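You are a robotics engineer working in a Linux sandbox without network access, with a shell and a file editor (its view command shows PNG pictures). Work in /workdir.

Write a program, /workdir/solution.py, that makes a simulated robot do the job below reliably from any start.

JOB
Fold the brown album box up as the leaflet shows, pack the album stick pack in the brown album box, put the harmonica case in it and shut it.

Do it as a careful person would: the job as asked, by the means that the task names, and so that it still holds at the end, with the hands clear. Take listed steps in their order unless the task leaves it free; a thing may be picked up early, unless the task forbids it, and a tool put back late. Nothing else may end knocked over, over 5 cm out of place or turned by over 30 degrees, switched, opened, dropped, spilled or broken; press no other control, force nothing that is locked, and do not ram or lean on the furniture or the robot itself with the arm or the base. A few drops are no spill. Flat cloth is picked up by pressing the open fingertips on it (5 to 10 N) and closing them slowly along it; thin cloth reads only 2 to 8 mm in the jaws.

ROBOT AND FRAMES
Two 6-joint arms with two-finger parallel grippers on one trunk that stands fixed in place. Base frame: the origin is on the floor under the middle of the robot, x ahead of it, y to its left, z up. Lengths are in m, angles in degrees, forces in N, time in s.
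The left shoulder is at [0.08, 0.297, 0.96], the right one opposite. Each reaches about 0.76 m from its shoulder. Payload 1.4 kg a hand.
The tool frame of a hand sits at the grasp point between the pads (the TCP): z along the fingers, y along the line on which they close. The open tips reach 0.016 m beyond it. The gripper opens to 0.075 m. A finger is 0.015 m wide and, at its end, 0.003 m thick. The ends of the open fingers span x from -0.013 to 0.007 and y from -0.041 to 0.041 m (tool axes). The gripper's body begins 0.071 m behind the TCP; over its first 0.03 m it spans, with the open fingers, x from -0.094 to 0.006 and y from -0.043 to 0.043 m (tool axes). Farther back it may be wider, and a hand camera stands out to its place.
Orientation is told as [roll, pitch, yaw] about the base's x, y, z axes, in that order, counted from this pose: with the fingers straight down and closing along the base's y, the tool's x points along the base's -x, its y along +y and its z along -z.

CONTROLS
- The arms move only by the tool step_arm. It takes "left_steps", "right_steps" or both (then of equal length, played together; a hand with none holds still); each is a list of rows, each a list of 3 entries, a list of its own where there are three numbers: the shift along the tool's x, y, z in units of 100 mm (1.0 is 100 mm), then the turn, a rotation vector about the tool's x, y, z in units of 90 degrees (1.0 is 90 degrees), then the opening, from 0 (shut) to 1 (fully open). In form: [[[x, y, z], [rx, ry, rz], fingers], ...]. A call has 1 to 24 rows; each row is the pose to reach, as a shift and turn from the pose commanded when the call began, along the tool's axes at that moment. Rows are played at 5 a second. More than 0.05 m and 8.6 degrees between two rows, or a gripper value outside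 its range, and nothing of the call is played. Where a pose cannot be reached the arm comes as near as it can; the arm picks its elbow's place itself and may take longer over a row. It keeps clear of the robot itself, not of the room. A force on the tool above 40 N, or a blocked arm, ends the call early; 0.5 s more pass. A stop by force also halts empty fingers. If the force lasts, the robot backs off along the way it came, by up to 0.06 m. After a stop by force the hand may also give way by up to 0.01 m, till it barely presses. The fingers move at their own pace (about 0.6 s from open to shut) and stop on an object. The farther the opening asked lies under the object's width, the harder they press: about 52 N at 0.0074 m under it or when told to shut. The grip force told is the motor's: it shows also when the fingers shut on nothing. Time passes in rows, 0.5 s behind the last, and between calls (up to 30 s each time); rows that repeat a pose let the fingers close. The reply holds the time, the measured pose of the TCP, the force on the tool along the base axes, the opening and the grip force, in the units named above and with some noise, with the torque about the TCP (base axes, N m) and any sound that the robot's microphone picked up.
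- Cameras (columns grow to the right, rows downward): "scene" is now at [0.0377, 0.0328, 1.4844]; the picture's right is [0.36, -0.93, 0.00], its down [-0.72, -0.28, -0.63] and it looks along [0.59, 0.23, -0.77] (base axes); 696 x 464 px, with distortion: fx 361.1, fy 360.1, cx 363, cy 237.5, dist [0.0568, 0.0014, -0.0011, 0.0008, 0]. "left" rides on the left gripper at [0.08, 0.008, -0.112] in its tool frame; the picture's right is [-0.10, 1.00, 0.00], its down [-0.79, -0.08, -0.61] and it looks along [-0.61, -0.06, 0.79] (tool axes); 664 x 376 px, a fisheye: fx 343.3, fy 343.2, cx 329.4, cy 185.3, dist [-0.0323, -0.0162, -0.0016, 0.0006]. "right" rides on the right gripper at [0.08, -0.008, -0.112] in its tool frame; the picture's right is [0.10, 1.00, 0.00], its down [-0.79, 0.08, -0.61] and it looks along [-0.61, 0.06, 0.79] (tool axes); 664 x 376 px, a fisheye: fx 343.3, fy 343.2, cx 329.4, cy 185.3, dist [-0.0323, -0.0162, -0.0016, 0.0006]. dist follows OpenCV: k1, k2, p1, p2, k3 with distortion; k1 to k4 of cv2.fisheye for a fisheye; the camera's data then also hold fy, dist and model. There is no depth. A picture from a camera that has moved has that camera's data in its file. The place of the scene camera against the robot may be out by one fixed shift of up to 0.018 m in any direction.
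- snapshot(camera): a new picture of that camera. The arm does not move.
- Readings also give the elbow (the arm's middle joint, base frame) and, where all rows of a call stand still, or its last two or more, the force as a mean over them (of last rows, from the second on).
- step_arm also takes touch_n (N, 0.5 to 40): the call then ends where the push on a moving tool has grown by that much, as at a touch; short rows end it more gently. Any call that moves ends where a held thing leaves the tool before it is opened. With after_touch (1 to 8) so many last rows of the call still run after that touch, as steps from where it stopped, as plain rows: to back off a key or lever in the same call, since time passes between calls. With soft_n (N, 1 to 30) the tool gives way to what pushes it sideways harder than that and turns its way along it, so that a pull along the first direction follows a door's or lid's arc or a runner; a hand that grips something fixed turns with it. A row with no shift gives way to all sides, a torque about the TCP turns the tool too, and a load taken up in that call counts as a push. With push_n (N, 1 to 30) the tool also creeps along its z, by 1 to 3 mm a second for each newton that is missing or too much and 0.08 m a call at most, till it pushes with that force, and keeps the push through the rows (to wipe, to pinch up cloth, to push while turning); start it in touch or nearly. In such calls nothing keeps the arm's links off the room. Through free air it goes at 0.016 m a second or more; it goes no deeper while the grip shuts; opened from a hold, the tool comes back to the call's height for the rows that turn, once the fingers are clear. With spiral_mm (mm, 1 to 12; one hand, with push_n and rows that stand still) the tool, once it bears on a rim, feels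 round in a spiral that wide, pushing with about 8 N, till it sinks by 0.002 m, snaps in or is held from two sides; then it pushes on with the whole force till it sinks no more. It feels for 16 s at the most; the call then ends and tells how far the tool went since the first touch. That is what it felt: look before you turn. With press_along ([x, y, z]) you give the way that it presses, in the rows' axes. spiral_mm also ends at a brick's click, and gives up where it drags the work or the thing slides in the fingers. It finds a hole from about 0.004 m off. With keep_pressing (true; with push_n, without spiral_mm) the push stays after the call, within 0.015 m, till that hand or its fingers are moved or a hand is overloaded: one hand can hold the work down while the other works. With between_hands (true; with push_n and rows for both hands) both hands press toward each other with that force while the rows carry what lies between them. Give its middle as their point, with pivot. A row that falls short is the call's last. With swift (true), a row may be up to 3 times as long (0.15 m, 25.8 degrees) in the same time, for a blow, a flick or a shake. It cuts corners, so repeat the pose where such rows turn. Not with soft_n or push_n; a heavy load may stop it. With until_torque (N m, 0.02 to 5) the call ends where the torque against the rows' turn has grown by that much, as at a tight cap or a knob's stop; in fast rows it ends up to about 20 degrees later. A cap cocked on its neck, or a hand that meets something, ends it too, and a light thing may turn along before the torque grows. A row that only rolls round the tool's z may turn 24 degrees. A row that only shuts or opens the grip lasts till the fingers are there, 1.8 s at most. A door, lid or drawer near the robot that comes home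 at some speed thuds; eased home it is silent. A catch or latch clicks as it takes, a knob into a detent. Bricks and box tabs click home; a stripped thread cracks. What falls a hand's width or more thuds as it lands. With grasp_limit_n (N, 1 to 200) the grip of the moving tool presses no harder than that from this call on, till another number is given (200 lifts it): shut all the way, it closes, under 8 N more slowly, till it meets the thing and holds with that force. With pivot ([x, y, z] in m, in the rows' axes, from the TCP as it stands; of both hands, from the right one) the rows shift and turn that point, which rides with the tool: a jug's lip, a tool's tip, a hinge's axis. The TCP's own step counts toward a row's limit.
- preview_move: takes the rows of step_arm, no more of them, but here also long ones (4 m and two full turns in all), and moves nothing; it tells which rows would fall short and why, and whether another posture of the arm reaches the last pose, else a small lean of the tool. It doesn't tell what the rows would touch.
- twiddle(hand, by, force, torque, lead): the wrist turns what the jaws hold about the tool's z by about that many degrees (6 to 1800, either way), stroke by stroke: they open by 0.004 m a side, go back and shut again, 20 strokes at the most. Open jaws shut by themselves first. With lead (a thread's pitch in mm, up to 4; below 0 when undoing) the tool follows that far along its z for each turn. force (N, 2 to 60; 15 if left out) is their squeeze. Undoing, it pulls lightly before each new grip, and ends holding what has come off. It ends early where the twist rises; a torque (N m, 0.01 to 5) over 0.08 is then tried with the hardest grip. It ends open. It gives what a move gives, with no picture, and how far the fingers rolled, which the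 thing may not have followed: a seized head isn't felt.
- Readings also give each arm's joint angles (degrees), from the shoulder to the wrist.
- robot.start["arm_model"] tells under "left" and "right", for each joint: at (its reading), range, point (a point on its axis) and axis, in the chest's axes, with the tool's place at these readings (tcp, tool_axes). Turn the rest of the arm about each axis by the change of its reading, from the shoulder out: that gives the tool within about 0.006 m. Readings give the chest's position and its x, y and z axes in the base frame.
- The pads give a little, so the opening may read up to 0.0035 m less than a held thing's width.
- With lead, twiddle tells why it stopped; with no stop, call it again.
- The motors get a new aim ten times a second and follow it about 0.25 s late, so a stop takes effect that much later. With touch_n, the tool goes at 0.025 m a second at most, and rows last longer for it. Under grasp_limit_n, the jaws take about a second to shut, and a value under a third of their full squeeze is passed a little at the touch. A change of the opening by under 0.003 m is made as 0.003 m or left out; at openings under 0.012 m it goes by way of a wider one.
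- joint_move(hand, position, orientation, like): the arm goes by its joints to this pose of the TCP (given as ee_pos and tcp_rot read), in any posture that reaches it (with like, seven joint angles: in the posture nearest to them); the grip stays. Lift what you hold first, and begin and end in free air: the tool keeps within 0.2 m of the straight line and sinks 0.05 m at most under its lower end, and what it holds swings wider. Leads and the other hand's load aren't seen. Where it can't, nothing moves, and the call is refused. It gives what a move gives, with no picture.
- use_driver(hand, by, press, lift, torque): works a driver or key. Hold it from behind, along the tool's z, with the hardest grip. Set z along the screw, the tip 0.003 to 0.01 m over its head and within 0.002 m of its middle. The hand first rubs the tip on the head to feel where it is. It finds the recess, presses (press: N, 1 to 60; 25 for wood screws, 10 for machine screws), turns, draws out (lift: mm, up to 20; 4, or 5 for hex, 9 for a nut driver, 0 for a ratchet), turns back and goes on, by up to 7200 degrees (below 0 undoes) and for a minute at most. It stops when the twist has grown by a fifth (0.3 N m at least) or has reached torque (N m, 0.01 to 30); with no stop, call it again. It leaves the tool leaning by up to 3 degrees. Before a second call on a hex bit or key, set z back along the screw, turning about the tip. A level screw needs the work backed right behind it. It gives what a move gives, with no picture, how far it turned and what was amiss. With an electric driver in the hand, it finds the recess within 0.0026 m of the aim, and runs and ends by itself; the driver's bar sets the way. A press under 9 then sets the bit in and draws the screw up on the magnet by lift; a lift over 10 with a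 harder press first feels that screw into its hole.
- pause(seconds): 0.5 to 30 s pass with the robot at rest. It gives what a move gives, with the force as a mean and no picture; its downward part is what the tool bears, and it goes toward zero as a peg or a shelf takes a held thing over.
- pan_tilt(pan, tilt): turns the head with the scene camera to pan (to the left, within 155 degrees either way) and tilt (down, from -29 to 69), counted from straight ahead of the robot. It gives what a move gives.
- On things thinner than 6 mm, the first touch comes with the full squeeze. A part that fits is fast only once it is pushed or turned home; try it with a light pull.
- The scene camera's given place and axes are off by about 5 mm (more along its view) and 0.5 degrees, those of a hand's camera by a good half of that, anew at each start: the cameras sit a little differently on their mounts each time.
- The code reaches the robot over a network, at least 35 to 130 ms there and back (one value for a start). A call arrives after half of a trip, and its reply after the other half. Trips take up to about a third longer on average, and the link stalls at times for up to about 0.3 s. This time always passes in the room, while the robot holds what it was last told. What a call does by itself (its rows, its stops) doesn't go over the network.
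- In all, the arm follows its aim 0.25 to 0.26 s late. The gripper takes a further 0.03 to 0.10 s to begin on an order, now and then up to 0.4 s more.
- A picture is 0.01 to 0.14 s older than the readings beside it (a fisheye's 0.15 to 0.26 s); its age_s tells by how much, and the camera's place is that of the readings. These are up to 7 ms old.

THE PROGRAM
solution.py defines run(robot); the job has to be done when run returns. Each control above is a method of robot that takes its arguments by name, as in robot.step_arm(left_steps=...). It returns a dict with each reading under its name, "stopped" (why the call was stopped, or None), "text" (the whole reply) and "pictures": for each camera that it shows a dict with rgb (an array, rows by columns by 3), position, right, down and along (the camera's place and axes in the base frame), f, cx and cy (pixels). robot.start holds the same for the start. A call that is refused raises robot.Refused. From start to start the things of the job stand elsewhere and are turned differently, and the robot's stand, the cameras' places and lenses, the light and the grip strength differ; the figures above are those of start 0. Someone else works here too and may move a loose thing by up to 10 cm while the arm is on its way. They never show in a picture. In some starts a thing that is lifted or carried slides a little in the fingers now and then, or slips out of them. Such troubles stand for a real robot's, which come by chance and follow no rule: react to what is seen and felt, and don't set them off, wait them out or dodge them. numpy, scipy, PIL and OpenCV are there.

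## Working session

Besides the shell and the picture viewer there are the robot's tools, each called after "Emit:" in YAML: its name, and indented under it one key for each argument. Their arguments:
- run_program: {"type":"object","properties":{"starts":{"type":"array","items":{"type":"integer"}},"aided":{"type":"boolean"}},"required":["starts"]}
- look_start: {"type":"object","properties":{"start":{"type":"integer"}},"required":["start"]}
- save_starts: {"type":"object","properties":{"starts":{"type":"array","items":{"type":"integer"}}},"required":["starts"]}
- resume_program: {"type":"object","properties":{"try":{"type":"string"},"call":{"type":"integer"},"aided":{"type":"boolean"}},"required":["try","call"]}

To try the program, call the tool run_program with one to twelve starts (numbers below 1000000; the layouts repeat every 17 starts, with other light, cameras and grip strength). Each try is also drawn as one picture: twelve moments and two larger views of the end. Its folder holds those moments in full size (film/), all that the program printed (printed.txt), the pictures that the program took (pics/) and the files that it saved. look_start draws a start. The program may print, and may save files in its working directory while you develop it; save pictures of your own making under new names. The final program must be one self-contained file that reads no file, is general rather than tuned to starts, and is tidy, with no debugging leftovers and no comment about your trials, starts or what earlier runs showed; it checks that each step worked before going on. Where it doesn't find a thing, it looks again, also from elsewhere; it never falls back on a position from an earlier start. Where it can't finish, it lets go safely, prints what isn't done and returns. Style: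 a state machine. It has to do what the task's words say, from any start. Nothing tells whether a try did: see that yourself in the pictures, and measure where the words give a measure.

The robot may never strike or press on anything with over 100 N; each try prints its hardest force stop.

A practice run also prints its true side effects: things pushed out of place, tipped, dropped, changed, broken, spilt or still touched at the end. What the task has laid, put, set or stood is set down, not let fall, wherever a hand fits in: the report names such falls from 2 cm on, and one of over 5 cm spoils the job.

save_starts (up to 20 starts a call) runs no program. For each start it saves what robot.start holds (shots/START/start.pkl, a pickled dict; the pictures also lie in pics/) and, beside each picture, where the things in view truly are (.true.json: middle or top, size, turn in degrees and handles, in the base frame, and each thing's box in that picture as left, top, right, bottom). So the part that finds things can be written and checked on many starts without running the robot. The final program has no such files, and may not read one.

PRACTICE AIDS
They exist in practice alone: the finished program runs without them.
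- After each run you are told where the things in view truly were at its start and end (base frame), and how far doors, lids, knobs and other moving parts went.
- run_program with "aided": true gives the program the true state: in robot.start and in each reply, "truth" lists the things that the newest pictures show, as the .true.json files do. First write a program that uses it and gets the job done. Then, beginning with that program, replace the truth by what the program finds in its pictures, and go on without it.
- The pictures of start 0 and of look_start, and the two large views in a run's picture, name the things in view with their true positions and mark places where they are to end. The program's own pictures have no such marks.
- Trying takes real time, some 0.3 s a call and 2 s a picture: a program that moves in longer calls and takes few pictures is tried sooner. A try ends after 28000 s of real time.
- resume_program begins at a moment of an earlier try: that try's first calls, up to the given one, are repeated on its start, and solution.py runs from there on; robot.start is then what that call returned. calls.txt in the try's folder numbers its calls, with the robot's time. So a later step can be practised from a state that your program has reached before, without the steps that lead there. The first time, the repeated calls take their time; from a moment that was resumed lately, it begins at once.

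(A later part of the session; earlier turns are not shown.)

```bash
cd /workdir/dev; cat src/55_strokes.py
```

```text
class Pitcher(WallHolder):
    """Holds a side wall and pitches the box, so that its front comes off the table."""

    WAYS = (("side L", "side R"), (28, 48), (1, -1), range(0, 25, 5))

    @property
    def outline(self):
        return [self.pose(0, WIDE, 55), self.pose(0, press=14), self.pose(Roller.PITCH)]

    @property
    def duet(self):
        return [self.pose(Roller.PITCH)] * 2 + [self.pose(0, press=14)] * 3


class Roller(Straddle):
    """Pushes the front wall up and rolls its inner wall over the ears and down into the box."""

    PITCH = 30
    WAYS = ((0, 35, -35), (1, -1), range(-25, 26, 5))
    # The inner fingertip's place, the hand's tilt, the gap, the push inward and the push down.
    OVER = ((2, 83, -15, 0, 2, 0), (-11, 83, -15, 0, 3, 0), (-23, 79, -15, 0, 5.5, 2), (-31, 74, -15, 10, 5, 3.5))
    ASTRIDE = ((-33, 73, -15, 68, 4.5, 3.5), (-34, 72, -31, 68, 4.5, 3.5), (-38, 68, -31, 47, 4.5, 4.5))
    DOWN = ((-43, 57, -21, 48, 3.5, 6), (-43, 48, -13, 46, 3.5, 7), (-39, 40, -8, 40, 3.5, 9), (-32, 31, -3, 33, 3, 10),
            (-30, 18, 0, 30, 3, 10), (-27, 7, 0, 27, 3, 8))

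    def __init__(self, frames, along, flip, lean):
        super().__init__(frames, "front", along, flip, lean)
        self.cost += abs(along) / 10

    @property
    def outline(self):
        return [self.vantage()] + self.duet

    @property
    def duet(self):
        return [self.tip((80, 100), -35), self.tip((-10, 165), -20)] + [
            self.station(*station) for station in (self.OVER[2], self.DOWN[1], self.DOWN[-1])]

    def vantage(self):
        return self.pose((10, 120), 0, 0, WIDE)

    def tip(self, place, tilt, gap=0, **loads):
        return self.pose(place, -gap / 2 - 1.5, tilt, gap, **loads)

    def station(self, out, up, tilt, gap, inward, press):
        return self.tip((out, up), tilt, gap, inward=inward, press=press)

    @staticmethod
    def crease_at(pitch):
        return polar(2 * HALF_Y, pitch) - (2 * HALF_Y, 0)

    def behind(self, front, slope, along, pitch):
        """The place behind the inner wall when the front wall and itself have these slopes."""
        wall = polar(48.9, front) + polar(6.5, front + 0.25 * (slope - front))
        return self.crease_at(pitch) + wall + polar(along, slope) + polar(3, slope - 90)

    def raise_wall(self, arm, holder, hold):
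        """Gets behind the front while the other hand pitches the box, and stands it up as the box comes level."""
        rig, taken = arm.rig, holder.here().at
        holder.glide(*[hold.pose(p, press=1) for p in np.linspace(0, self.PITCH, 6)], spin=25)
        start = self.crease_at(self.PITCH) + polar(107, self.PITCH - 2) - polar(30, 65)
        middle = self.behind(65, 70, 28, self.PITCH)
        arm.glide(self.tip(start + (45, 50), -35), self.tip(start + (16, 0), -35))
        for pose in (self.tip((start + middle) / 2 + 5, -35, inward=0.2), self.tip(middle, -30, inward=0.4),
                     self.tip(self.behind(78, 86, 30, self.PITCH), -20, inward=0.7)):
            rig.follow({arm: pose}, 0.008, speed=0.04)
        pitches = np.linspace(self.PITCH, 0, 16)[1:]
        rig.move({arm: [self.tip(self.behind(78, 86, 30, p), -20, inward=1) for p in pitches],
                  holder: [hold.pose(p, press=1) for p in pitches]}, speed=0.2)
        holder.glide(hold.pose(0, press=14))
        self.origin = self.origin + (holder.here().at - taken) * (1, 1, 0)

    def roll(self, arm):
        """Takes the inner wall over the ears and down, leaning harder wherever it holds back."""
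        arm.lead = np.zeros(3)
        for out, up, tilt, gap, inward, press in self.OVER:
            for extra in range(4):
                arm.glide(self.station(out, up, tilt, gap, inward + extra, press), speed=0.04)
                if self.measure(arm, -arm.width * 500 - 1.5)[0] < out + 7:
                    break
        for station in self.ASTRIDE:
            arm.glide(self.station(*station), dwell=2, spin=20)
        for out, up, tilt, gap, inward, press in self.DOWN:
            for extra in range(4):
                arm.glide(self.station(out, up, tilt, gap - 2 * extra, inward, press + 3 * extra), speed=0.04)
                if self.measure(arm, -arm.width * 500 - 1.5)[1] < up + 7:
                    break

    def pinch(self, gap):
        return self.pose((1.5, 2), max(gap, 9) / 2, 0, max(gap, 9), press=3, inward=3 * (gap > 15),
                         squeeze=max(9 - gap, 0))

    def clamp(self, arm):
        """Pinches the two walls together at their foot."""
        arm.glide(self.pinch(19), dwell=2)
        arm.glide(self.pinch(0), dwell=5)
        self.origin = self.origin + self.out * (self.measure(arm)[0] + 3) / 1000

    def lock(self, arm, other, presser):
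        """Eases the pinch while the other hand presses on the wall's top, till the tabs click into their slots."""
        other.glide(presser.pose(8))
        for press in (16, 22, 26, 30):
            other.glide(presser.pose(press=press), speed=0.02, dwell=2)
            for gap in (10, 13, 0):
                if arm.rig.clicks < 2:
                    arm.glide(self.pinch(gap), dwell=4)
            if arm.rig.clicks >= 2:
                break
        other.glide(presser.pose(press=1), presser.pose(60))
        arm.glide(self.pose((-3, 5), 0, 0, 28), dwell=2)
        arm.glide(self.pose((-3, 75), 0, 0, 28))


class Presser:
    """Presses on one end of the front wall's top with the shut fingertips."""

    WAYS = ((-75, 75), (1, -1), range(5, 50, 10))

    def __init__(self, frames, x, flip, lean):
        self.at = on_card(frames, x, 5 - HALF_Y, WALL + 4)
        self.R = frames[0][0] @ rot(EY * np.sign(x) * lean) @ facing(90 * flip)
        self.cost = lean / 15

    @property
    def outline(self):
        return [self.pose(60), self.pose(press=22)]

    @property
    def duet(self):
        return [self.pose(press=22)]

    def pose(self, up=0, press=0):
        return Pose(self.at + EZ * up / 1000, self.R, 0, TIP - EX * 0.003, -EZ * press)


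class Packer:
    """Holds an item by its long sides; the hand may lean along the item."""

    WAYS = ((0, 180), range(-20, 45, 5))

    def __init__(self, frames, item, turn, lean):
        self.item, self.lean, self.cost = item, lean, abs(lean) / 10
        self.berth = Footing(on_card(frames, item.berth, 0, 0), bearing(frames[0][0][:, 1]) + turn)

    @property
    def outline(self):
        return [self.vantage(self.berth), self.pose(self.berth, 70, WIDE), self.pose(self.berth, THICK)]

    def vantage(self, footing):
        pose = self.pose(footing, 0, WIDE)
        back = pose.R @ (0.02, 0, -0.075)
        return pose.but(at=pose.at + back + EZ * (0.07 - back[2]))

    def pose(self, footing, up, spare=0, press=0, shut=False):
        """The fingertips are at the item when that stands `up` mm over this footing."""
        return Pose(footing.place + EZ * (up + 7) / 1000, facing(footing.turn, self.lean),
                    min(self.item.size[1] + spare / 1000, FULL_OPEN), push=-EZ * press, aim=0 if shut else None)

    def holds(self, arm):
        return abs(arm.width - self.item.size[1]) < 0.006

    def take(self, arm):
        footing = self.item.footing
        arm.glide(self.pose(footing, 35, 20), self.pose(footing, 0, 20), speed=0.05)
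        arm.glide(self.pose(footing, 0, 3), dwell=1)
        arm.glide(self.pose(footing, 0, shut=True), dwell=8, grasp_limit_n=25)
        return self.holds(arm)

    def carry(self, arm, obstacles):
        """Takes the item to its berth, no higher than need be; tells whether it got there."""
        ends = (self.item.footing, self.berth)
        places = np.linspace(ends[0].place, ends[1].place, 16)
        turns = np.linspace(*[wrap(end.turn - bearing(end.place - ROOT[arm.hand])) for end in ends], 16)
        near = np.linalg.norm((places[:, None] - obstacles)[..., :2], axis=-1) < 0.085
        ups = ndimage.maximum_filter1d(np.where(near, obstacles[:, 2] - TABLE, 0).max(1) * 1000 + 13, 3)
        way = [self.pose(Footing(place, turn + bearing(place - ROOT[arm.hand])), up, shut=True)
               for place, turn, up in zip(places, turns, ups)]
        for part in (way[:1], way[1:8], way[8:], [self.pose(self.berth, 14, shut=True)]):
            arm.glide(*part, speed=0.1)
            if not self.holds(arm):
                return False
        arm.glide(self.pose(self.berth, THICK, press=3, shut=True), speed=0.02)
        return True

    def release(self, arm):
        here = arm.here().but(width=min(self.item.size[1] + 0.014, FULL_OPEN))
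        arm.glide(here, dwell=3, grasp_limit_n=200)
        arm.glide(here.but(at=(*here.at[:2], TABLE + 0.08)))


class Puller:
    """Draws an item nearer with the shut fingertips pressed on its top."""

    WAYS = [(lean, roll) for lean in range(0, 64, 7) for roll in (0, 90, -90) if roll or lean < 45]

    def __init__(self, hand, item, lean, roll):
        self.hand, self.item, self.lean, self.roll = hand, item, lean, roll

    def pose(self, place, up=0, press=0, pull=(0, 0, 0)):
        R = facing(bearing(place - ROOT[self.hand]), self.lean, self.roll)
        return Pose((*place[:2], TABLE + self.item.size[2] + up / 1000), R, 0,
                    TIP - np.sign(R[2].round(2)) * (0.005, 0.003, 0), pull - EZ * press)

    def draw(self, arm, goal):
        start = self.item.footing.place
        arm.glide(self.pose(start, 35), self.pose(start, 10))
        arm.glide(self.pose(start, press=4), speed=0.02)
        arm.glide(*[self.pose(at, press=4, pull=unit(goal - start) * 1.5) for at in np.linspace(start, goal, 6)],
                  speed=0.05)
        arm.glide(self.pose(goal), self.pose(goal, 50))


class Closer(Straddle):
    """Lifts the lid and brings it over; `total` is the lid's fold plus that of the back wall."""

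    AJAR = 149
    WAYS = ((1, -1), range(-25, 26, 5))

    def __init__(self, frames, flip, lean):
        super().__init__(frames, "back", 0, flip, lean)
        self.reach, self.proud = 48, 0      # where the finger bears at last: how far in, and how far off the lid

    @property
    def outline(self):
        return [self.pose((200, 120), 0, -15, WIDE), self.entry(0, 0), self.tip((228, 3), -50), self.under(193, 30),
                self.under(193, 54), self.under(62, 25), self.behind(90, 12, 75), self.tip((-43, 93), -33, WIDE)] \
            + self.duet

    @property
    def duet(self):
        return [self.astride(self.AJAR)] * 2

    def tip(self, place, tilt, gap=0, **loads):
        return self.pose(place, -gap / 2 - 3, tilt, gap, **loads)

    def under(self, radius, slope, force=0):
        """The fingertips are this far from the foot of the back wall, and push it round."""
        return self.tip(polar(radius, slope), -50, inward=force * sin(slope), press=-force * cos(slope))

    def behind(self, back, lid, along, force=0):
        """The fingertips push on the lid, this far from its crease."""
        total = back + lid
        return self.tip(polar(48.9, back) + polar(along, total) + polar(THICK / 2, total - 90),
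                        np.interp(total, (70, 100), (-50, -45)), inward=force * sin(total), press=-force * cos(total))

    def lid_height(self, total):
        return 48.9 - (self.reach * sin(total) + THICK / 2) / cos(total)

    def astride(self, total, inward=1, press=3):
        """One finger bears on the lid, and the other backs the back wall."""
        return self.tip((-self.reach, self.lid_height(total) + self.proud), -45,
                        min((self.reach + 2) / cos(45) - 3, WIDE), inward=inward, press=press)

    def entry(self, back, lid):
        """Where the hand begins: behind the back wall if that stands up, or else beyond the lid's end."""
        return self.under(100, 28) if back + lid > 62 else self.tip(polar(48.9, back) + polar(196, back + lid) + (0, 40), -50)

    def lift(self, arm, slope):
        """Gets under the end of the lid, lifts it and slides down to its root."""
        if slope < 12:
            arm.glide(self.tip((232, 12), -50))
            arm.glide(self.tip((228, 3), -50, press=2), self.tip((195, 3), -50, press=1, inward=1.5), speed=0.02)
            arm.rig.follow({arm: self.tip((192, 12), -50, inward=1.5)}, 0.008, speed=0.03)
            arm.lead = np.zeros(3)
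        else:
            arm.glide(self.under(240, slope - 10), self.under(190, slope - 10))
        arm.glide(*[self.under(191, angle, 1.2) for angle in np.linspace(max(slope, 10), 54, 5)], speed=0.06)
        arm.glide(self.under(62, 25))

    def sweep(self, arm, back, lid):
        """Stands the back wall up before it bends the lid, as else the wings would run into the ears."""
        if back + lid <= 62:
            self.lift(arm, back + 0.75 * lid)
        lid = max(lid, 8)
        arm.glide(*[self.behind(angle, lid, 12, 3.5) for angle in (30, 45, 60, 75, 90)], speed=0.04)
        for fold, along, force in ((12, 75, 2), (24, 75, 3.5), (36, 68, 3.5), (46, 62, 3.5)):
            if fold > lid:
                arm.rig.follow({arm: self.behind(90, fold, along, force)}, 0.012)
        for gap in (0, WIDE):
            arm.glide(self.tip((-43, 93), -33, gap, inward=3, press=2), speed=0.04, dwell=gap > 0)

    def settle(self, arm):
        """Presses the lid down till it is ajar, and stops pushing the box; tells whether it went."""
        for total in (143, 147, self.AJAR):
            arm.rig.follow({arm: self.astride(total, 2.5)}, 0.012)
        out, up = self.measure(arm, -arm.width * 500 - 3)
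        self.reach, arm.lead = np.clip(-out, 36, 53), arm.lead * EZ
        arm.glide(self.astride(self.AJAR))
        return -out > 32 and up < self.lid_height(self.AJAR) + 12

    def bear(self, arm, total):
        """Notes where the finger is on a lid that is seen to stand at this angle."""
        out, up = self.measure(arm, -arm.width * 500 - 3)
        self.reach = np.clip(-out, 36, 53)
        self.proud = np.clip(up - self.lid_height(total), -8, 8)

    def leave(self, arm):
        arm.lead = np.zeros(3)
        arm.glide(*[self.tip(place, -45, WIDE) for place in ((5 - self.reach, 88), (-15, 105), (30, 110), (90, 110))],
                  speed=0.05)


class Tucker(Straddle):
    """Holds the box down while the lid comes over; then one finger leads the flap in, and the other the lid down."""

    WAYS = Closer.WAYS
    GAP = 40

    def __init__(self, frames, flip, lean):
        super().__init__(frames, "front", 0, flip, lean)

    @property
    def outline(self):
        return [self.aside(), self.hold(40), self.hold(press=14), self.tip((-10, 138))] + self.duet

    @property
    def duet(self):
        return [self.tip((-15, 53)), self.tip((10, 27), press=7)]

    def tip(self, place, **loads):
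        return self.pose(place, self.GAP / 2, -35, self.GAP, **loads)

    def hold(self, up=0, press=0):
        return self.pose((-2, 50 + up), 0, -40, 0, press=press, inward=press / 4)

    def aside(self, back=0):
        pose = self.pose((70, 100), 0, -45, 0)
        return pose.but(at=pose.at + pose.R @ (0.04, 0, -back))

    @staticmethod
    def on_flap(back, total, flap):
        """A place on the flap's outer face, near its edge."""
        out, up = polar(48.9, back) + polar(153.1, total) + polar(31, total + flap) + polar(THICK / 2, total + flap - 90)
        return np.array([-out - 2 * HALF_Y, up])

    def lead(self, arm, closer, stations):
        """Goes through these places with these pushes, which the other hand meets behind the back wall."""
        for place, inward in stations:
            goal = self.tip(place, inward=inward, press=1.5)
            backing = closer.goal.but(at=closer.goal.at - closer.lead, push=self.out * inward)
            arm.rig.move({arm: [goal], closer: [backing]}, speed=0.05)
            arm.catch_up(goal, 0.012)

    def bend(self, arm, closer, back, total, flap):
        above = self.on_flap(back, total - 8, flap)
        arm.glide(self.tip(above + (40, 5)), self.tip(above))
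        arm.glide(self.tip(self.on_flap(back, total + 1, flap + 5), press=1), speed=0.04)
        self.lead(arm, closer, (((-4, 100), 1), ((-6, 91), 2.5), ((-12, 83), 3.5), ((-13, 81), 3.5)))

    def lower(self, arm, closer):
        self.lead(arm, closer, (((-14, 79), 3.5), ((-15, 72), 3.5), ((-15.5, 63), 3.5), ((-15.5, 54), 3.5)))
        arm.lead = arm.lead * EZ
        self.lead(arm, closer, (((-9, 57), 1), ((11, 57), 0)))

    def press(self, arm):
        arm.glide(self.tip((10, 27), press=7), speed=0.03)
        arm.rig.call("pause", seconds=10)
        arm.lead = np.zeros(3)
        arm.glide(self.tip((10, 34)), self.tip((14, 55)), self.aside(), speed=0.04)
```

```bash
cd /workdir/dev; cat src/10_geom.py src/35_find.py
```

```text
import re
from collections import namedtuple
from copy import copy
from functools import cached_property
from itertools import product
from operator import attrgetter

import cv2
import numpy as np
from scipy import ndimage
from scipy.optimize import least_squares
from scipy.sparse import csr_matrix
from scipy.sparse.csgraph import dijkstra
from scipy.spatial import cKDTree
from scipy.spatial.distance import cdist

# Lengths in the base frame are metres, those on the card are millimetres, angles are degrees.
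TABLE = 0.74
EX, EY, EZ = np.eye(3)
RAD = np.pi / 180


# ---------------------------------------------------------------- rotations and cameras

def unit(v):
    v = np.asarray(v, float)
    return v / (np.linalg.norm(v, axis=-1, keepdims=True) + 1e-12)


def rot(vector):
    """Rotation matrix of a rotation vector in degrees."""
    return cv2.Rodrigues(np.asarray(vector, float) * RAD)[0]


def rotvec(R):
    """Rotation vector, in degrees, of a rotation matrix."""
    v = np.array([R[2, 1] - R[1, 2], R[0, 2] - R[2, 0], R[1, 0] - R[0, 1]]) / 2
    sine, cosine = np.linalg.norm(v), (np.trace(R) - 1) / 2
    if cosine < -0.99:
        return cv2.Rodrigues(R)[0].ravel() / RAD
    return v * (np.arctan2(sine, cosine) / (sine + 1e-12) / RAD)


def sin(a):
    return np.sin(a * RAD)


def cos(a):
    return np.cos(a * RAD)


def polar(r, a):
    return r * np.array([cos(a), sin(a)])


def bearing(v):
    return np.arctan2(v[1], v[0]) / RAD


def wrap(a, period=360):
    return (a + period / 2) % period - period / 2


DOWN = np.diag([-1.0, 1.0, -1.0])


def from_rpy(rpy):
    return rot(EZ * rpy[2]) @ rot(EY * rpy[1]) @ rot(EX * rpy[0]) @ DOWN


def facing(heading, lean=0, roll=0):
    """Tool axes with the fingers down, leaning forward by this much, and rolled about them."""
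    return rot(EZ * heading) @ rot(-EY * lean) @ rot(EZ * roll) @ DOWN


class Camera:
    """A lens at a place; the rows of `axes` are the picture's right, down and along."""

    def __init__(self, picture, place, axes, lens=(0, 0, 0)):
        self.place, self.axes = place, axes
        self.size = picture["rgb"].shape[1::-1]
        self.focal = np.array([picture["f"], picture["fy"]]) * (1 + lens[0] / 100)
        self.middle = np.array([picture["cx"] + lens[1], picture["cy"] + lens[2]])
        self.dist = np.array(picture["dist"], float)
        self.fisheye = picture["model"] == "fisheye"

    def project(self, points):
        q = (points - self.place) @ self.axes.T
        d = self.dist
        if self.fisheye:
            r = np.hypot(q[..., 0], q[..., 1]) + 1e-12
            t = np.arctan2(r, q[..., 2])
            s = np.minimum(t * t, 2.5)
            flat = q[..., :2] * (t * (1 + s * (d[0] + s * (d[1] + s * (d[2] + s * d[3])))) / r)[..., None]
        else:
            depth = np.maximum(q[..., 2], 1e-3)
            x, y = np.clip(q[..., 0] / depth, -3, 3), np.clip(q[..., 1] / depth, -3, 3)
            s = x * x + y * y
            k = 1 + s * (d[0] + s * (d[1] + s * d[4]))
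            flat = np.stack([x * k + 2 * d[2] * x * y + d[3] * (s + 2 * x * x),
                             y * k + d[2] * (s + 2 * y * y) + 2 * d[3] * x * y], -1)
        return flat * self.focal + self.middle

    def rays(self, pixels):
        flat = ((pixels - self.middle) / self.focal).reshape(-1, 1, 2)
        flat = (cv2.fisheye if self.fisheye else cv2).undistortPoints(flat, np.eye(3), self.dist)[:, 0]
        return np.c_[flat, np.ones(len(flat))] @ self.axes

    def inside(self, pixels, border=4):
        return ((pixels > border) & (pixels < np.array(self.size) - 1 - border)).all(-1)


def sample(image, pixels):
    return ndimage.map_coordinates(image, [pixels[..., 1], pixels[..., 0]], order=1, mode="nearest")


# ---------------------------------------------------------------- the arms' geometry

ROOT = {"left": np.array([0.06, 0.3, 0.96]), "right": np.array([0.06, -0.3, 0.96])}
UPPER, FORE, FORE_BEND = 0.264, np.hypot(0.245, 0.06), np.arctan2(0.06, 0.245) / RAD
JOINT_LOW = np.array([-148, -88, 2, -88, 2, -118.0])
JOINT_HIGH = np.array([148, 118, 175, 88, 178, 118.0])
STIFFNESS = np.array([80, 80, 80, 10, 10, 10.0]) * RAD      # N m a degree
TIP_Z, TIP_THICK, FULL_OPEN = 0.016, 0.003, 0.075
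TIP = np.array([0, 0, TIP_Z])
ROLL_TO_TOOL = np.array([[0, 0, 1], [0, 1, 0], [-1, 0, 0.0]])


def forward(hand, q):
    """Place and axes of the tool, and a point on and the direction of each joint's axis."""
    points, axes = np.empty((6, 3)), np.empty((6, 3))
    p, R = ROOT[hand], np.eye(3)
    links = ((0, 0, 0), (0.02, 0, 0), (0, 0, UPPER), (0.245, 0, 0.06), (0.074, 0, 0), (0, 0, 0))
    turns = ((EZ, q[0]), (EY, q[1]), (EY, q[2] - 90), (EY, q[3]), (-EZ, q[4] - 90), (EX, q[5]))
    for i, (link, (axis, angle)) in enumerate(zip(links, turns)):
        p = p + R @ link
        R = R @ rot(axis * angle)
        points[i], axes[i] = p, R @ axis
    return p + R @ (0.1663, 0, -0.044), R @ ROLL_TO_TOOL, points, axes


def inverse(hand, p, R):
    """Joint angles for one or many tool poses, and by how many mm the arm is short of being stretched out."""
    wrist = p - 0.1663 * R[..., 2] - 0.044 * R[..., 0] - ROOT[hand]
    q1 = np.arctan2(wrist[..., 1], wrist[..., 0])
    c, s = np.cos(q1), np.sin(q1)
    ahead = [R[..., 0, k] * c + R[..., 1, k] * s for k in range(3)]
    dip = np.arctan2(-R[..., 2, 2], ahead[2])
    u = wrist[..., 0] * c + wrist[..., 1] * s - 0.074 * np.cos(dip) - 0.02
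    w = wrist[..., 2] + 0.074 * np.sin(dip)
    span = np.hypot(u, w)
    bend = np.arccos(np.clip((span ** 2 - UPPER ** 2 - FORE ** 2) / (2 * UPPER * FORE), -1, 1))
    q2 = (np.arctan2(u, w) - np.arctan2(FORE * np.sin(bend), UPPER + FORE * np.cos(bend))) / RAD
    q3 = bend / RAD + FORE_BEND
    q5 = np.arccos(np.clip(R[..., 1, 2] * c - R[..., 0, 2] * s, -1, 1))
    x, y = (np.sin(dip) * ahead[k] + np.cos(dip) * R[..., 2, k] for k in range(2))
    q = np.stack([q1 / RAD, q2, q3, dip / RAD - (q2 + q3 - 90), q5 / RAD, np.arctan2(y, -x) / RAD], -1)
    return q, (UPPER + FORE - span) * 1000


def joint_room(hand, p, R):
    """How far poses are from the arm's limits (degrees or mm, whichever is less)."""
    q, slack = inverse(hand, p, R)
    return np.minimum(np.minimum(q - JOINT_LOW, JOINT_HIGH - q).min(-1), slack)


def gravity_torque(hand, q):
    p, R, points, axes = forward(hand, q)
    middles = np.array([(points[1] + points[2]) / 2, (points[2] + points[3]) / 2, points[4],
                        points[5] + axes[5] * 0.04, p + R @ (-0.04, 0, -0.1)])
    masses = np.triu(np.tile([1.2, 1.0, 0.45, 0.4, 0.7], (6, 1)), -1)
    arms = masses @ middles - masses.sum(1)[:, None] * points
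    return 9.81 * (arms[:, 0] * axes[:, 1] - arms[:, 1] * axes[:, 0])


# ---------------------------------------------------------------- finding things on the table

class Chart:
    """A square map of the table's plane; columns run along x and rows along y."""

    def __init__(self, middle, half, cell):
        self.middle, self.cell, self.count = np.array(middle[:2], float), cell, int(half / cell)
        self.shape = (2 * self.count + 1,) * 2

    def warp(self, camera, image, falloff=0):
        """The picture laid on the table; far parts count for less by this power of their distance."""
        k = np.arange(-self.count, self.count + 1) * self.cell
        ground = np.dstack([*np.meshgrid(self.middle[0] + k, self.middle[1] + k), np.full(self.shape, TABLE)])
        rays = unit(ground - camera.place)
        pixels = np.where((rays @ camera.axes[2] > 0.1)[..., None], camera.project(ground), -9)
        laid = cv2.remap(image.astype(np.float32), pixels.astype(np.float32), None, cv2.INTER_LINEAR)
        return laid * (abs(rays[..., 2]) ** falloff).astype(np.float32) if falloff else laid

    def fill(self, polygons, ring=0):
        """Ones within the polygons, and minus ones in a ring of this width round them."""
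        mask = np.zeros(self.shape, np.float32)
        for polygon in polygons:
            corners = (np.array(polygon)[:, :2] - self.middle) / self.cell + self.count
            cv2.fillConvexPoly(mask, cv2.convexHull(np.round(corners * 8).astype(np.int32)), 1, shift=3)
        size = 2 * int(ring / self.cell) + 1
        return 2 * mask - cv2.dilate(mask, cv2.getStructuringElement(cv2.MORPH_ELLIPSE, (size, size)))

    def overlay(self, level, stencil, turns):
        """The footing of the stencil's middle at which it agrees best with the map, and how well."""
        best, middle = (-np.inf,), (len(stencil) - 1) / 2
        for turn in turns:
            turned = cv2.warpAffine(stencil, cv2.getRotationMatrix2D((middle, middle), -turn, 1), stencil.shape)
            _, score, _, corner = cv2.minMaxLoc(cv2.matchTemplate(level.astype(np.float32), turned, cv2.TM_CCORR))
            best = max(best, (score, corner, turn))
        place = self.middle + (np.array(best[1]) + middle - self.count) * self.cell
        return Footing(place, best[2]), best[0] / abs(stencil).sum()

    def search(self, level, stencil, span):
        rough = self.overlay(level, stencil, range(-span, span + 1, 4))[0]
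        return self.overlay(level, stencil, rough.turn + np.arange(-3, 3.1))


def shadow(camera, points):
    """Where the rays from the camera through these points meet the table."""
    rays = points - camera.place
    return camera.place + rays * ((TABLE - camera.place[2]) / np.minimum(rays[..., 2:], -0.01))


def rectangle(length, width):
    return np.array([(1, 1, 0), (-1, 1, 0), (-1, -1, 0), (1, -1, 0)]) * (length / 2, width / 2, 0)


class Footing:
    """Where a thing stands on the table and how it is turned."""

    def __init__(self, place, turn):
        self.place, self.turn, self.R = np.array([*place[:2], TABLE]), turn, rot(EZ * turn)

    def world(self, points):
        return self.place + np.asarray(points) @ self.R.T

    def local(self, points):
        return (points - self.place) @ self.R


WORKSPACE = (0.5, 0.15)
TABLE_SIZE = np.array([0.80, 0.935])
LEAFLET = np.array([(x, y, z) for x, z in ((0, 0), (0.134, 0.265), (0.193, 0)) for y in (-0.21, 0.21)])


def overlay_card(belief, view, x, span, turn):
    """Slides and turns the card's shadow over the picture; gives the state at which it lies best."""
    camera, box = belief.camera(view, x)[0], belief.part["box"]
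    cell, middle = 0.0025 if camera.fisheye and turn < 20 else 0.005, x[box][:2] / 1000
    chart = Chart(middle, 0.4 + span, cell)
    stencil = Chart(middle, 0.4, cell).fill([shadow(camera, slab) for slab in CARD.slabs(belief.frames(x))], 0.02)
    footing, _ = chart.search(chart.warp(camera, view.card, 2 * camera.fisheye), stencil, turn)
    x = x.copy()
    x[box] = (*footing.place[:2] * 1000, x[box][2] + footing.turn)
    return x


def scan_crease(belief, view, x, crease, low, high):
    """Tries a crease's angles against the picture; gives the states with the likeliest, the best first."""
    camera, moving = belief.camera(view, x)[0], carried_by(crease)
    still, scores = np.zeros(view.card.shape, np.uint8), []
    for i, slab in enumerate(CARD.slabs(belief.frames(x))):
        if i not in moving:
            paint_hull(still, camera, slab)
    flutes = np.minimum(view.flutes, 0.2) * (1 - view.blind)
    states = [belief.bent(x, {crease: angle}) for angle in np.arange(low, high + 1, 2.5)]
    for frames in map(belief.frames, states):
        slabs, mask = CARD.slabs(frames), still.copy()
        for i in moving:
            paint_hull(mask, camera, slabs[i])
        _, pixels, normals = CARD.rims(frames, camera, moving)
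        beside = np.maximum(sample(flutes, pixels + normals * 6), sample(flutes, pixels - normals * 6))
        scores.append(view.card[mask > 0].sum() + 400 * (sample(flutes, pixels) - beside).sum())
    tops = ndimage.maximum_filter1d(scores, 5)
    return [states[i] for i in np.argsort(scores)[::-1] if scores[i] == tops[i]][:2]


def fit_from(belief, view, x, unsure):
    """Fits the card from this state on; gives the fit's merit, which is its share less a toll for going far."""
    trial, box = belief.copy(), belief.part["box"]
    for crease in unsure:
        trial.reset(belief.slot(crease), x[belief.slot(crease)], 6)
    trial.loosen(box, np.maximum(abs(x - belief.x)[box] - (8, 8, 3), 0))
    x, cov, share = trial.fit_card(view, x, (10, 6, 3, 3) if view.name != "scene" else (5, 3, 3))
    return Fit(share - np.clip(np.linalg.norm((x - belief.x)[box] * (1, 1, 3)) / 1000 - 0.01, 0, 0.06), x, cov)


def best_fit(belief, view, unsure, span, turn):
    """The best of the fits that begin where the card should be, and where its shadow lies best."""
    unfolded, best = belief.bent(belief.x, {crease: low for crease, (low, _) in unsure.items()}), Fit(0, None, None)
    for x, slid in [(belief.x, True), (belief.x, False)] + [(unfolded, True)] * bool(unsure):
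        x = overlay_card(belief, view, x, span, turn) if slid else x
        for crease, limits in unsure.items():
            x = scan_crease(belief, view, x, crease, *limits)[0]
        fits = [fit_from(belief, view, overlay_card(belief, view, x, 0.01, 0) if slid and unsure else x, unsure)]
        for crease, limits in unsure.items():
            x, slot = max(fits, key=merit).x, belief.slot(crease)
            fits += [fit_from(belief, view, other, unsure) for other in scan_crease(belief, view, x, crease, *limits)
                     if abs(other[slot] - x[slot]) > 5]
        best = max([best] + fits, key=merit)
        if best.merit > 0.93:
            break
    return best


def locate(belief, view, unsure=None, span=0.03, turn=4):
    """Brings the belief into line with a picture; `unsure` gives the range of each crease that may be anywhere in it."""
    return belief.adopt(best_fit(belief, view, unsure or {}, span, turn))


def best_guess(belief, view, guesses, span, turn):
    """Locates the card from each of several guesses at its creases, and keeps what fits best."""
    fits = []
    for guess in guesses:
        trial = belief.copy()
        trial.x = belief.bent(belief.x, {crease: likely for crease, (_, likely, _) in guess.items()})
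        fits.append(best_fit(trial, view, {crease: (low, high) for crease, (low, _, high) in guess.items()}, span, turn))
        if fits[-1].merit > 0.96:
            break
    return belief.adopt(max(fits, key=merit))


def find_table_and_leaflet(view, camera, frames):
    """The table is the patch of the colour that surrounds the card; the leaflet's foot is a straight gap in it."""
    chart, frame = Chart(WORKSPACE, 1.1, 0.005), Chart((0, 0), 0.68, 0.005)
    seen = chart.warp(camera, 1 - view.blind) > 0.99
    brown, light = (chart.warp(camera, image) for image in (view.brown, np.log(view.rgb.sum(2) + 1)))
    card = chart.fill(CARD.slabs(frames), 0.01) != 0
    around = (chart.fill(CARD.slabs(frames), 0.05) != 0) & ~card & seen
    alike = np.minimum((0.016 - abs(brown - np.percentile(brown[around], 35))) / 0.006,
                       (0.45 - abs(light - np.median(light[around]))) / 0.1)
    alike = np.where(card, 1, np.clip(alike, -1, 1) * seen)
    top = frame.fill([rectangle(*TABLE_SIZE)], 0.05)
    table, _ = chart.search(np.maximum(alike, -0.3), top, 90)
    foot = frame.fill([rectangle(0.12, 0.42) + (0.06, 0, 0)], 0.03)
    foot[:, frame.count + 6:] = np.maximum(foot[:, frame.count + 6:], 0) / 3
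    leaflet, score = chart.search(-alike * chart.fill([table.world(rectangle(*TABLE_SIZE - 0.04))]), foot, 100)
    hidden = chart.fill([shadow(camera, leaflet.world(LEAFLET))])
    table, _ = chart.overlay(alike * (1 - hidden) + hidden * 0.3, top, leaflet.turn + np.arange(-2, 3.0))
    return (table, leaflet) if score > 0.6 else (None, None)


class Item:
    """A thing to be packed: a block that is told by its colour."""

    DIRECTIONS = np.array([(cos(a), sin(a)) for a in range(0, 360, 12)])

    def __init__(self, name, size, colour, berth):
        self.name, self.dimensions, self.colour, self.berth = name, np.array(size), np.array(colour), berth
        self.size, self.footing = self.dimensions, None

    def corners(self, footing=None, size=None):
        return (footing or self.footing).world((CUBE + EZ) * (self.size if size is None else size) / 2)

    def top(self):
        grid = [(x, y, 1) for x in np.linspace(-0.5, 0.5, 11) for y in np.linspace(-0.5, 0.5, 5)]
        return self.footing.world(grid * self.size)

    def find(self, view, camera, table):
        """Fits the block, flat or on edge, to the patch of its colour; tells whether it was there."""
        patch = (view.tint(self.colour.T).min(-1) > 0.13) & (view.blind == 0)
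        patch = cv2.morphologyEx(patch.astype(np.uint8), cv2.MORPH_CLOSE, np.ones((3, 3), np.uint8))
        cut = cv2.dilate(np.pad(view.blind[2:-2, 2:-2], 2, constant_values=1), np.ones((5, 5), np.uint8))
        fits = []
        for outline in cv2.findContours(patch, cv2.RETR_EXTERNAL, cv2.CHAIN_APPROX_NONE)[0]:
            pixels = outline[:, 0]
            ground = shadow(camera, camera.place + camera.rays(pixels))
            area = cv2.contourArea(cv2.convexHull(ground[:, :2].astype(np.float32))) / self.dimensions[:2].prod()
            if not 0.4 < area < 3.5 or (abs(table.local(ground.mean(0))[:2]) > TABLE_SIZE / 2 + 0.04).any():
                continue
            extent = ground[:, :2] @ self.DIRECTIONS.T
            whole = cut[tuple(pixels[extent.argmax(0)].T[::-1])] == 0
            if whole.mean() < 0.6:
                continue

            def misfit(x, size):
                edge = shadow(camera, self.corners(Footing(x[:2] / 1000, x[2]), size))[:, :2] @ self.DIRECTIONS.T
                excess = (edge.max(0) - extent.max(0)) * 1000 - blur
                return np.where(excess > 0, excess * (0.05 + 0.6 * whole), excess)

            blur = np.linalg.norm(ground.mean(0) - camera.place) / camera.focal[0] * 500
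            axis = np.linalg.svd(ground[:, :2] - ground[:, :2].mean(0), full_matrices=False)[2][0]
            for size, handicap in ((self.dimensions, 1), (self.dimensions[[0, 2, 1]], 3)):
                fit = least_squares(misfit, [*ground.mean(0)[:2] * 1000, np.arctan2(axis[1], axis[0]) / RAD],
                                    loss="soft_l1", args=(size,))
                fits.append((abs(fit.fun).mean() * handicap, Footing(fit.x[:2] / 1000, fit.x[2]), size))
        error, footing, size = min(fits, key=lambda fit: fit[0], default=(np.inf, None, None))
        if error < 5:
            self.footing, self.size = footing, size
        return error < 5


def packing_list():
    return [Item("album stick pack", (0.085, 0.05, 0.018), [(1.1, -1.1, 0), (3.7, -7.4, 3.7)], -38),
            Item("harmonica case", (0.108, 0.036, 0.023), [(-1.4, 0, 1.4)], 40)]
```

```bash
cd /workdir/dev; sed -n 1,306p src/30_est.py
```

```text
# ---------------------------------------------------------------- pictures

def finger_outline(sign):
    """Points and directions along the contour of a fully open fingertip, in the tool frame."""
    corners = np.array([(-23.8, 37.8, -6), (-6, 37.8, 16), (5.4, 37.8, 16), (5.4, 40.7, 16), (5.4, 44.7, -6)])
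    corners = corners * (1, sign, 1) / 1000
    shares = (np.linspace(0, 0.85, 9), np.linspace(0.2, 0.8, 7), np.linspace(0.4, 0.6, 3), np.linspace(0.12, 1, 12))
    steps = np.diff(corners, axis=0)
    return (np.vstack([c + np.outer(k, d) for c, d, k in zip(corners, steps, shares)]),
            np.vstack([np.tile(d, (len(k), 1)) for d, k in zip(steps, shares)]))


def paint_hull(mask, camera, corners):
    i, j = np.triu_indices(len(corners), 1)
    k = np.linspace(0, 1, 6)[:, None, None]
    points = (corners[i] * k + corners[j] * (1 - k)).reshape(-1, 3)
    points = points[(points - camera.place) @ camera.axes[2] > 0.005]
    if len(points) > 2:
        cv2.fillConvexPoly(mask, cv2.convexHull(camera.project(points).astype(np.int32)), 1)


def hand_hulls(width):
    w = width / 2
    finger = np.array([(0.006, w, 0.017), (-0.008, w, 0.017), (0.006, w + 0.003, 0.017), (-0.008, w + 0.003, 0.017),
                       (0.006, w, -0.062), (-0.09, w, -0.062), (0.006, w + 0.019, -0.062), (-0.09, w + 0.01, -0.062)])
    reach = max(0.045, w + 0.02)
    body = np.array([(x, y, z) for x in (-0.094, 0.007) for y in (-reach, reach) for z in (-0.068, -0.1)])
    return [finger, finger * (1, -1, 1), body]


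CUBE = np.array([(x, y, z) for x in (-1, 1) for y in (-1, 1) for z in (-1, 1)], float)
PLATFORM = (np.array([-0.3, -0.43, 0.80]), np.array([0.168, 0.43, 0.885]))


def best_along(strength, k, least):
    best = np.clip(np.argmax(strength * (1 - 0.3 * (k / (k[-1] + 0.5)) ** 2), 1), 1, len(k) - 2)
    a, b, c = (strength[np.arange(len(best)), best + i] for i in (-1, 0, 1))
    shift = k[best] + np.clip(0.25 * (a - c) / np.minimum(a - 2 * b + c, -1e-6), -0.5, 0.5)
    return shift, (b > least) & (a > 0) & (c > 0)


def step_along(image, blind, pixels, normals, reach, least):
    """For each pixel, how far along its normal the image falls most steeply, and whether it does at all."""
    k = np.arange(-reach - 2, reach + 2.01, 0.5)
    grid = pixels[:, None] + normals[:, None] * k[None, :, None]
    aside = (normals[:, ::-1] * (1.5, -1.5))[:, None]
    profile = (sample(image, grid) + sample(image, grid + aside) + sample(image, grid - aside)) / 3
    fall = profile[:, :-6] - profile[:, 6:]
    return best_along(np.where(sample(blind, grid[:, 3:-3]) > 0, 0, fall), k[3:-3], least)


def ridge_along(image, blind, pixels, normals, reach, least):
    """For each pixel, how far along its normal the image has a ridge, and whether it has one at all."""
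    k = np.arange(-reach - 5, reach + 5.01, 0.5)
    grid = pixels[:, None] + normals[:, None] * k[None, :, None]
    profile = np.mean([sample(image, grid + (normals[:, ::-1] * (s, -s))[:, None]) for s in (-4, -2, 0, 2, 4)], 0)
    rise = profile[:, 9:-9] - np.maximum(profile[:, :-18], profile[:, 18:])
    return best_along(np.where(sample(blind, grid[:, 9:-9]) > 0, 0, rise), k[9:-9], least)


class View:
    """One picture with the arms' readings at that time."""

    def __init__(self, name, picture, arms):
        self.name, self.picture, self.arms = name, picture, arms
        self.rgb = cv2.GaussianBlur(picture["rgb"].astype(np.float32), (0, 0), 0.7)
        self.chroma = self.rgb / (self.rgb.sum(2, keepdims=True) + 25)
        red = self.chroma @ (1, 0, -1)
        grey = (abs(red) < 0.12) & (self.rgb.sum(2) > 200)
        grey &= red <= (np.percentile(red[grey], 30) if grey.any() else 0)
        self.neutral = np.median(self.chroma[grey], axis=0) if grey.any() else np.zeros(3)
        self.brown = self.tint((1, 0, -1))      # naught on the table, 0.16 on card
        self.blind = None

    def tint(self, colour):
        return (self.chroma - self.neutral) @ np.array(colour, np.float32)

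    @cached_property
    def card(self):
        """One where the picture shows card, minus one where it shows none, naught where the robot is."""
        return np.clip((self.brown - 0.1) / 0.04, -1, 1) * (1 - self.blind)

    @cached_property
    def flutes(self):
        """How much the picture is speckled with small dark holes, as the card's cut edges are."""
        light = cv2.GaussianBlur(np.log(self.picture["rgb"].sum(2, dtype=np.float32) + 40), (0, 0), 0.6)
        holes = cv2.morphologyEx(light, cv2.MORPH_BLACKHAT, cv2.getStructuringElement(cv2.MORPH_ELLIPSE, (7, 7)))
        return cv2.GaussianBlur(holes, (0, 0), 1.3)


# ---------------------------------------------------------------- what is known of the arms, cameras and card

Fit = namedtuple("Fit", "merit x cov")
merit = attrgetter("merit")


class Belief:
    """Kalman filter over the errors of arms and cameras, the card's place and its creases' angles."""

    FLEX = np.array([0, 0.03, 0.02, 0.4, 0.9, 0.7])       # degrees a N m that the readings miss
    PLAY = np.array([0.2, 0.05, 0.02, 0.05, 0.05, 0.04])   # degrees that a link trails its motor
    ARM = ([(0, s) for s in (1, 1.5, 2, 3.5, 1.5, 3.5)]                              # joint zeros
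           + [(0, 12), (0, 6), (0, 4), (0, 0.4), (-0.7, 0.6), (0, 0.3)]              # root
           + [(0, s) for s in (2.3, 2.3, 3.6, 0.3, 0.3, 0.3)]                        # camera mount
           + [(-0.4, 0.2), (0, 0.8), (-1.8, 0.9)])                                   # lens
    SCENE = [(0, s) for s in (12, 12, 14, 0.6, 0.6, 0.6, 0.5)]
    JITTER = (0.35, 0.35, 0.35, 0.1, 0.1, 0.1)

    def __init__(self, start):
        blocks = {"left": self.ARM, "right": self.ARM, "scene": self.SCENE, "box": [(0, 1)] * 3,
                  "creases": [(0, 0.05)] * len(CREASES), "jitter": [(0, s) for s in self.JITTER]}
        ends = np.cumsum([len(b) for b in blocks.values()])
        self.part = {name: np.arange(end - len(b), end) for (name, b), end in zip(blocks.items(), ends)}
        prior = np.array(sum(blocks.values(), []), float)
        self.x, self.cov = prior[:, 0].copy(), np.diag(prior[:, 1] ** 2)
        self.mount = {}
        for hand in ROOT:
            picture, R = start["pictures"][hand], from_rpy(start[hand + "_tcp_rot"])
            axes = np.array([picture["right"], picture["down"], picture["along"]], float)
            self.mount[hand] = ((np.array(picture["position"]) - start[hand + "_ee_pos"]) @ R, axes @ R)

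    def copy(self):
        twin = copy(self)
        twin.x, twin.cov = self.x.copy(), self.cov.copy()
        return twin

    def adopt(self, fit):
        """Takes a fit over if it is good enough; tells whether it was."""
        if fit.merit > 0.62:
            self.x, self.cov = fit.x, fit.cov
        return fit.merit > 0.62

    # -- the card

    @property
    def box(self):
        return self.x[self.part["box"]]

    def angles(self, x=None):
        return dict(zip(CREASES, (self.x if x is None else x)[self.part["creases"]]))

    def frames(self, x=None):
        x = self.x if x is None else x
        return CARD.frames(x[self.part["box"]], self.angles(x))

    def slot(self, crease):
        return self.part["creases"][CREASES.index(crease)]

    def bent(self, x, angles):
        x = x.copy()
        x[[self.slot(crease) for crease in angles]] = list(angles.values())
        return x

    def reset(self, index, value, spread):
        index = np.atleast_1d(index)
        self.x[index] = value
        self.cov[index, :] = self.cov[:, index] = 0
        self.cov[index, index] = np.square(spread)

    def loosen(self, index, spread):
        self.cov[index, index] += np.square(spread)

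    # -- the arms

    def link_error(self, hand, q, lag, load, x=None):
        zeros = (self.x if x is None else x)[self.part[hand][:6]]
        return zeros + self.FLEX * (gravity_torque(hand, q) + load) - self.PLAY * lag

    def root_error(self, hand, x=None):
        e = (self.x if x is None else x)[self.part[hand][6:12]]
        return e[:3] / 1000, rot(e[3:])

    def true_link(self, hand, q, x=None):
        """Where the tool truly is at these angles of the links."""
        p, R = forward(hand, q)[:2]
        shift, turn = self.root_error(hand, x)
        return ROOT[hand] + shift + turn @ (p - ROOT[hand]), turn @ R

    def true_tool(self, hand, q, lag, load, x=None):
        """Where the tool truly is at these readings."""
        return self.true_link(hand, q + self.link_error(hand, q, lag, load, x), x)

    def link_angles(self, hand, p, R):
        """Angles of the links that put the tool truly at this pose, and the arm's slack."""
        shift, turn = self.root_error(hand)
        return inverse(hand, ROOT[hand] + (p - ROOT[hand] - shift) @ turn, turn.T @ R)

    # -- the cameras

    def camera(self, view, x=None):
        """The camera of a view and, for a hand's camera, the tool's pose."""
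        x = self.x if x is None else x
        e, jitter, picture = x[self.part[view.name]], x[self.part["jitter"]], view.picture
        if view.name == "scene":
            axes = np.array([picture["right"], picture["down"], picture["along"]], float)
            place = np.array(picture["position"]) + (e[:3] + jitter[:3]) / 1000
            return Camera(picture, place, rot(e[3:6] + jitter[3:] / 5) @ axes, (e[6], 0, 0)), None
        p, R = self.true_tool(view.name, *view.arms[view.name][:3], x)
        p, R = p + jitter[:3] / 1000, rot(jitter[3:]) @ R
        place, axes = self.mount[view.name]
        place = p + R @ (place + e[12:15] @ axes / 1000)
        return Camera(picture, place, rot(e[15:18]).T @ axes @ R.T, e[18:21]), (p, R)

    def admit(self, view):
        """Starts work on a new picture and marks the pixels that the robot covers."""
        self.reset(self.part["jitter"], 0, self.JITTER)
        camera, _ = self.camera(view)
        mask = np.zeros(view.brown.shape, np.uint8)
        for hand, (q, lag, load, width) in view.arms.items():
            p, R = self.true_tool(hand, q, lag, load)
            for hull in hand_hulls(width):
                paint_hull(mask, camera, hull @ R.T + p)
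            joints = forward(hand, q)[2]
            limbs = [(joints[0] - EZ * 0.06, joints[1]), (joints[1], joints[2]), (joints[2], joints[3])]
            if hand != view.name:
                limbs += [(joints[3], joints[4]), (joints[4], p + R @ (-0.044, 0, -0.11))]
                paint_hull(mask, camera, np.vstack([CUBE * 0.025 + (0.08, 0, -0.12), (-0.04, 0, -0.14)]) @ R.T + p)
            for a, b in limbs[:2 if hand == view.name else None]:
                paint_hull(mask, camera, np.vstack([a + CUBE * 0.036, b + CUBE * 0.036]))
        low, high = PLATFORM
        for y in np.linspace(low[1], high[1], 9)[:-1]:
            corners = [(x, y + dy, z) for x in (0.0, high[0]) for dy in (0, high[1] / 4) for z in (low[2], high[2])]
            paint_hull(mask, camera, np.array(corners))
        if camera.fisheye:
            rows, columns = np.indices(mask.shape)
            mask[np.hypot(columns - camera.middle[0], rows - camera.middle[1]) > 335] = 1
        view.blind = cv2.dilate(mask, np.ones((7, 7), np.uint8)).astype(np.float32)

    def solve(self, residual, used, start, scale):
        """Robust iterated update from the present belief; gives the new state and its covariance."""
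        x = start.copy()
        for _ in range(3):
            r = residual(x)
            J = np.empty((len(r), len(used)))
            for k, i in enumerate(used):
                y = x.copy()
                y[i] += 0.01
                J[:, k] = (residual(y) - r) / 0.01
            weight = 1 / (1 + (r / scale) ** 2) / max(scale, 0.8) ** 2
            info = J.T @ (J * weight[:, None])
            gain = self.cov[:, used] @ np.linalg.inv(np.eye(len(used)) + info @ self.cov[np.ix_(used, used)])
            x = self.x + gain @ (info @ (x - self.x)[used] - J.T @ (weight * r))
        cov = self.cov - gain @ info @ self.cov[used]
        return x, (cov + cov.T) / 2

    def fit_fingers(self, view):
        """Learns how a hand's camera is mounted from the open fingertips in its picture."""
        camera, (p, R) = self.camera(view)
        red = view.rgb[..., 0] / 200
        level = np.log(red + 0.05)
        shifts = np.stack(np.meshgrid(*[np.arange(-18, 19.0)] * 2), -1).reshape(-1, 1, 2)
        found = []
        for sign in (1, -1):
            points, along = finger_outline(sign)
            pixels = camera.project(points @ R.T + p)
            normals = unit((camera.project((points + along * 0.01) @ R.T + p) - pixels)[:, ::-1] * (1, -1))
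            normals *= np.sign(((pixels - pixels.mean(0)) * normals).sum())
            rise = sample(level, pixels + shifts + normals * 2) - sample(level, pixels + shifts - normals * 2)
            score = np.minimum(rise, 0.6).mean(1)
            if score.max() < 0.45:
                return False
            pixels = pixels + shifts[score.argmax()]
            shift, ok = step_along(red, np.zeros_like(red), pixels, -normals, 3, 0.06)
            found.append((points[ok], (pixels - normals * shift[:, None])[ok], normals[ok]))
        points, targets, normals = (np.vstack(a) for a in zip(*found))

        def residual(x):
            seen, (p, R) = self.camera(view, x)
            return ((seen.project(points @ R.T + p) - targets) * normals).sum(1)

        x = self.x
        for scale in (10, 2, 1):
            x, cov = self.solve(residual, self.part[view.name][12:], x, scale)
        if np.median(abs(residual(x))) > 0.5:
            return False
        self.x, self.cov = x, cov
        return True

    def unknowns(self, view):
        loose = [i for i in self.part["creases"] if self.cov[i, i] > 0.01]
        return np.concatenate([self.part[view.name], self.part["box"], self.part["jitter"], loose]).astype(int)

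    def fit_card(self, view, x, reaches):
        """Fits the card's edges to a picture from this state on; gives a state, its covariance and the share that fits."""
        used, cov, share = self.unknowns(view), self.cov, 0.0

        def residual(x):
            return ((self.camera(view, x)[0].project(CARD.points(self.frames(x), which)) - targets) * normals).sum(1)

        for reach in reaches:
            frames, camera = self.frames(x), self.camera(view, x)[0]
            found, expected = [], 0
            for edges, seek, image, plain in ((CARD.contours, step_along, view.brown, 1),
                                              (CARD.rims, ridge_along, view.flutes, 0.3)):
                which, pixels, normals = edges(frames, camera)
                shift, ok = seek(image, view.blind, pixels, normals, reach, 0.05)
                found.append((which[ok], (pixels + normals * shift[:, None])[ok], normals[ok]))
                expected += ok.sum() + plain * (~ok & (sample(view.blind, pixels) == 0)).sum()
            which, targets, normals = (np.concatenate(a) for a in zip(*found))
            if len(which) < 20:
                return self.x, self.cov, 0.0
            x, cov = self.solve(residual, used, x, 0.25 * reach)
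            share = (abs(residual(x)) < 1.2).sum() / expected
        return x, cov, share
```

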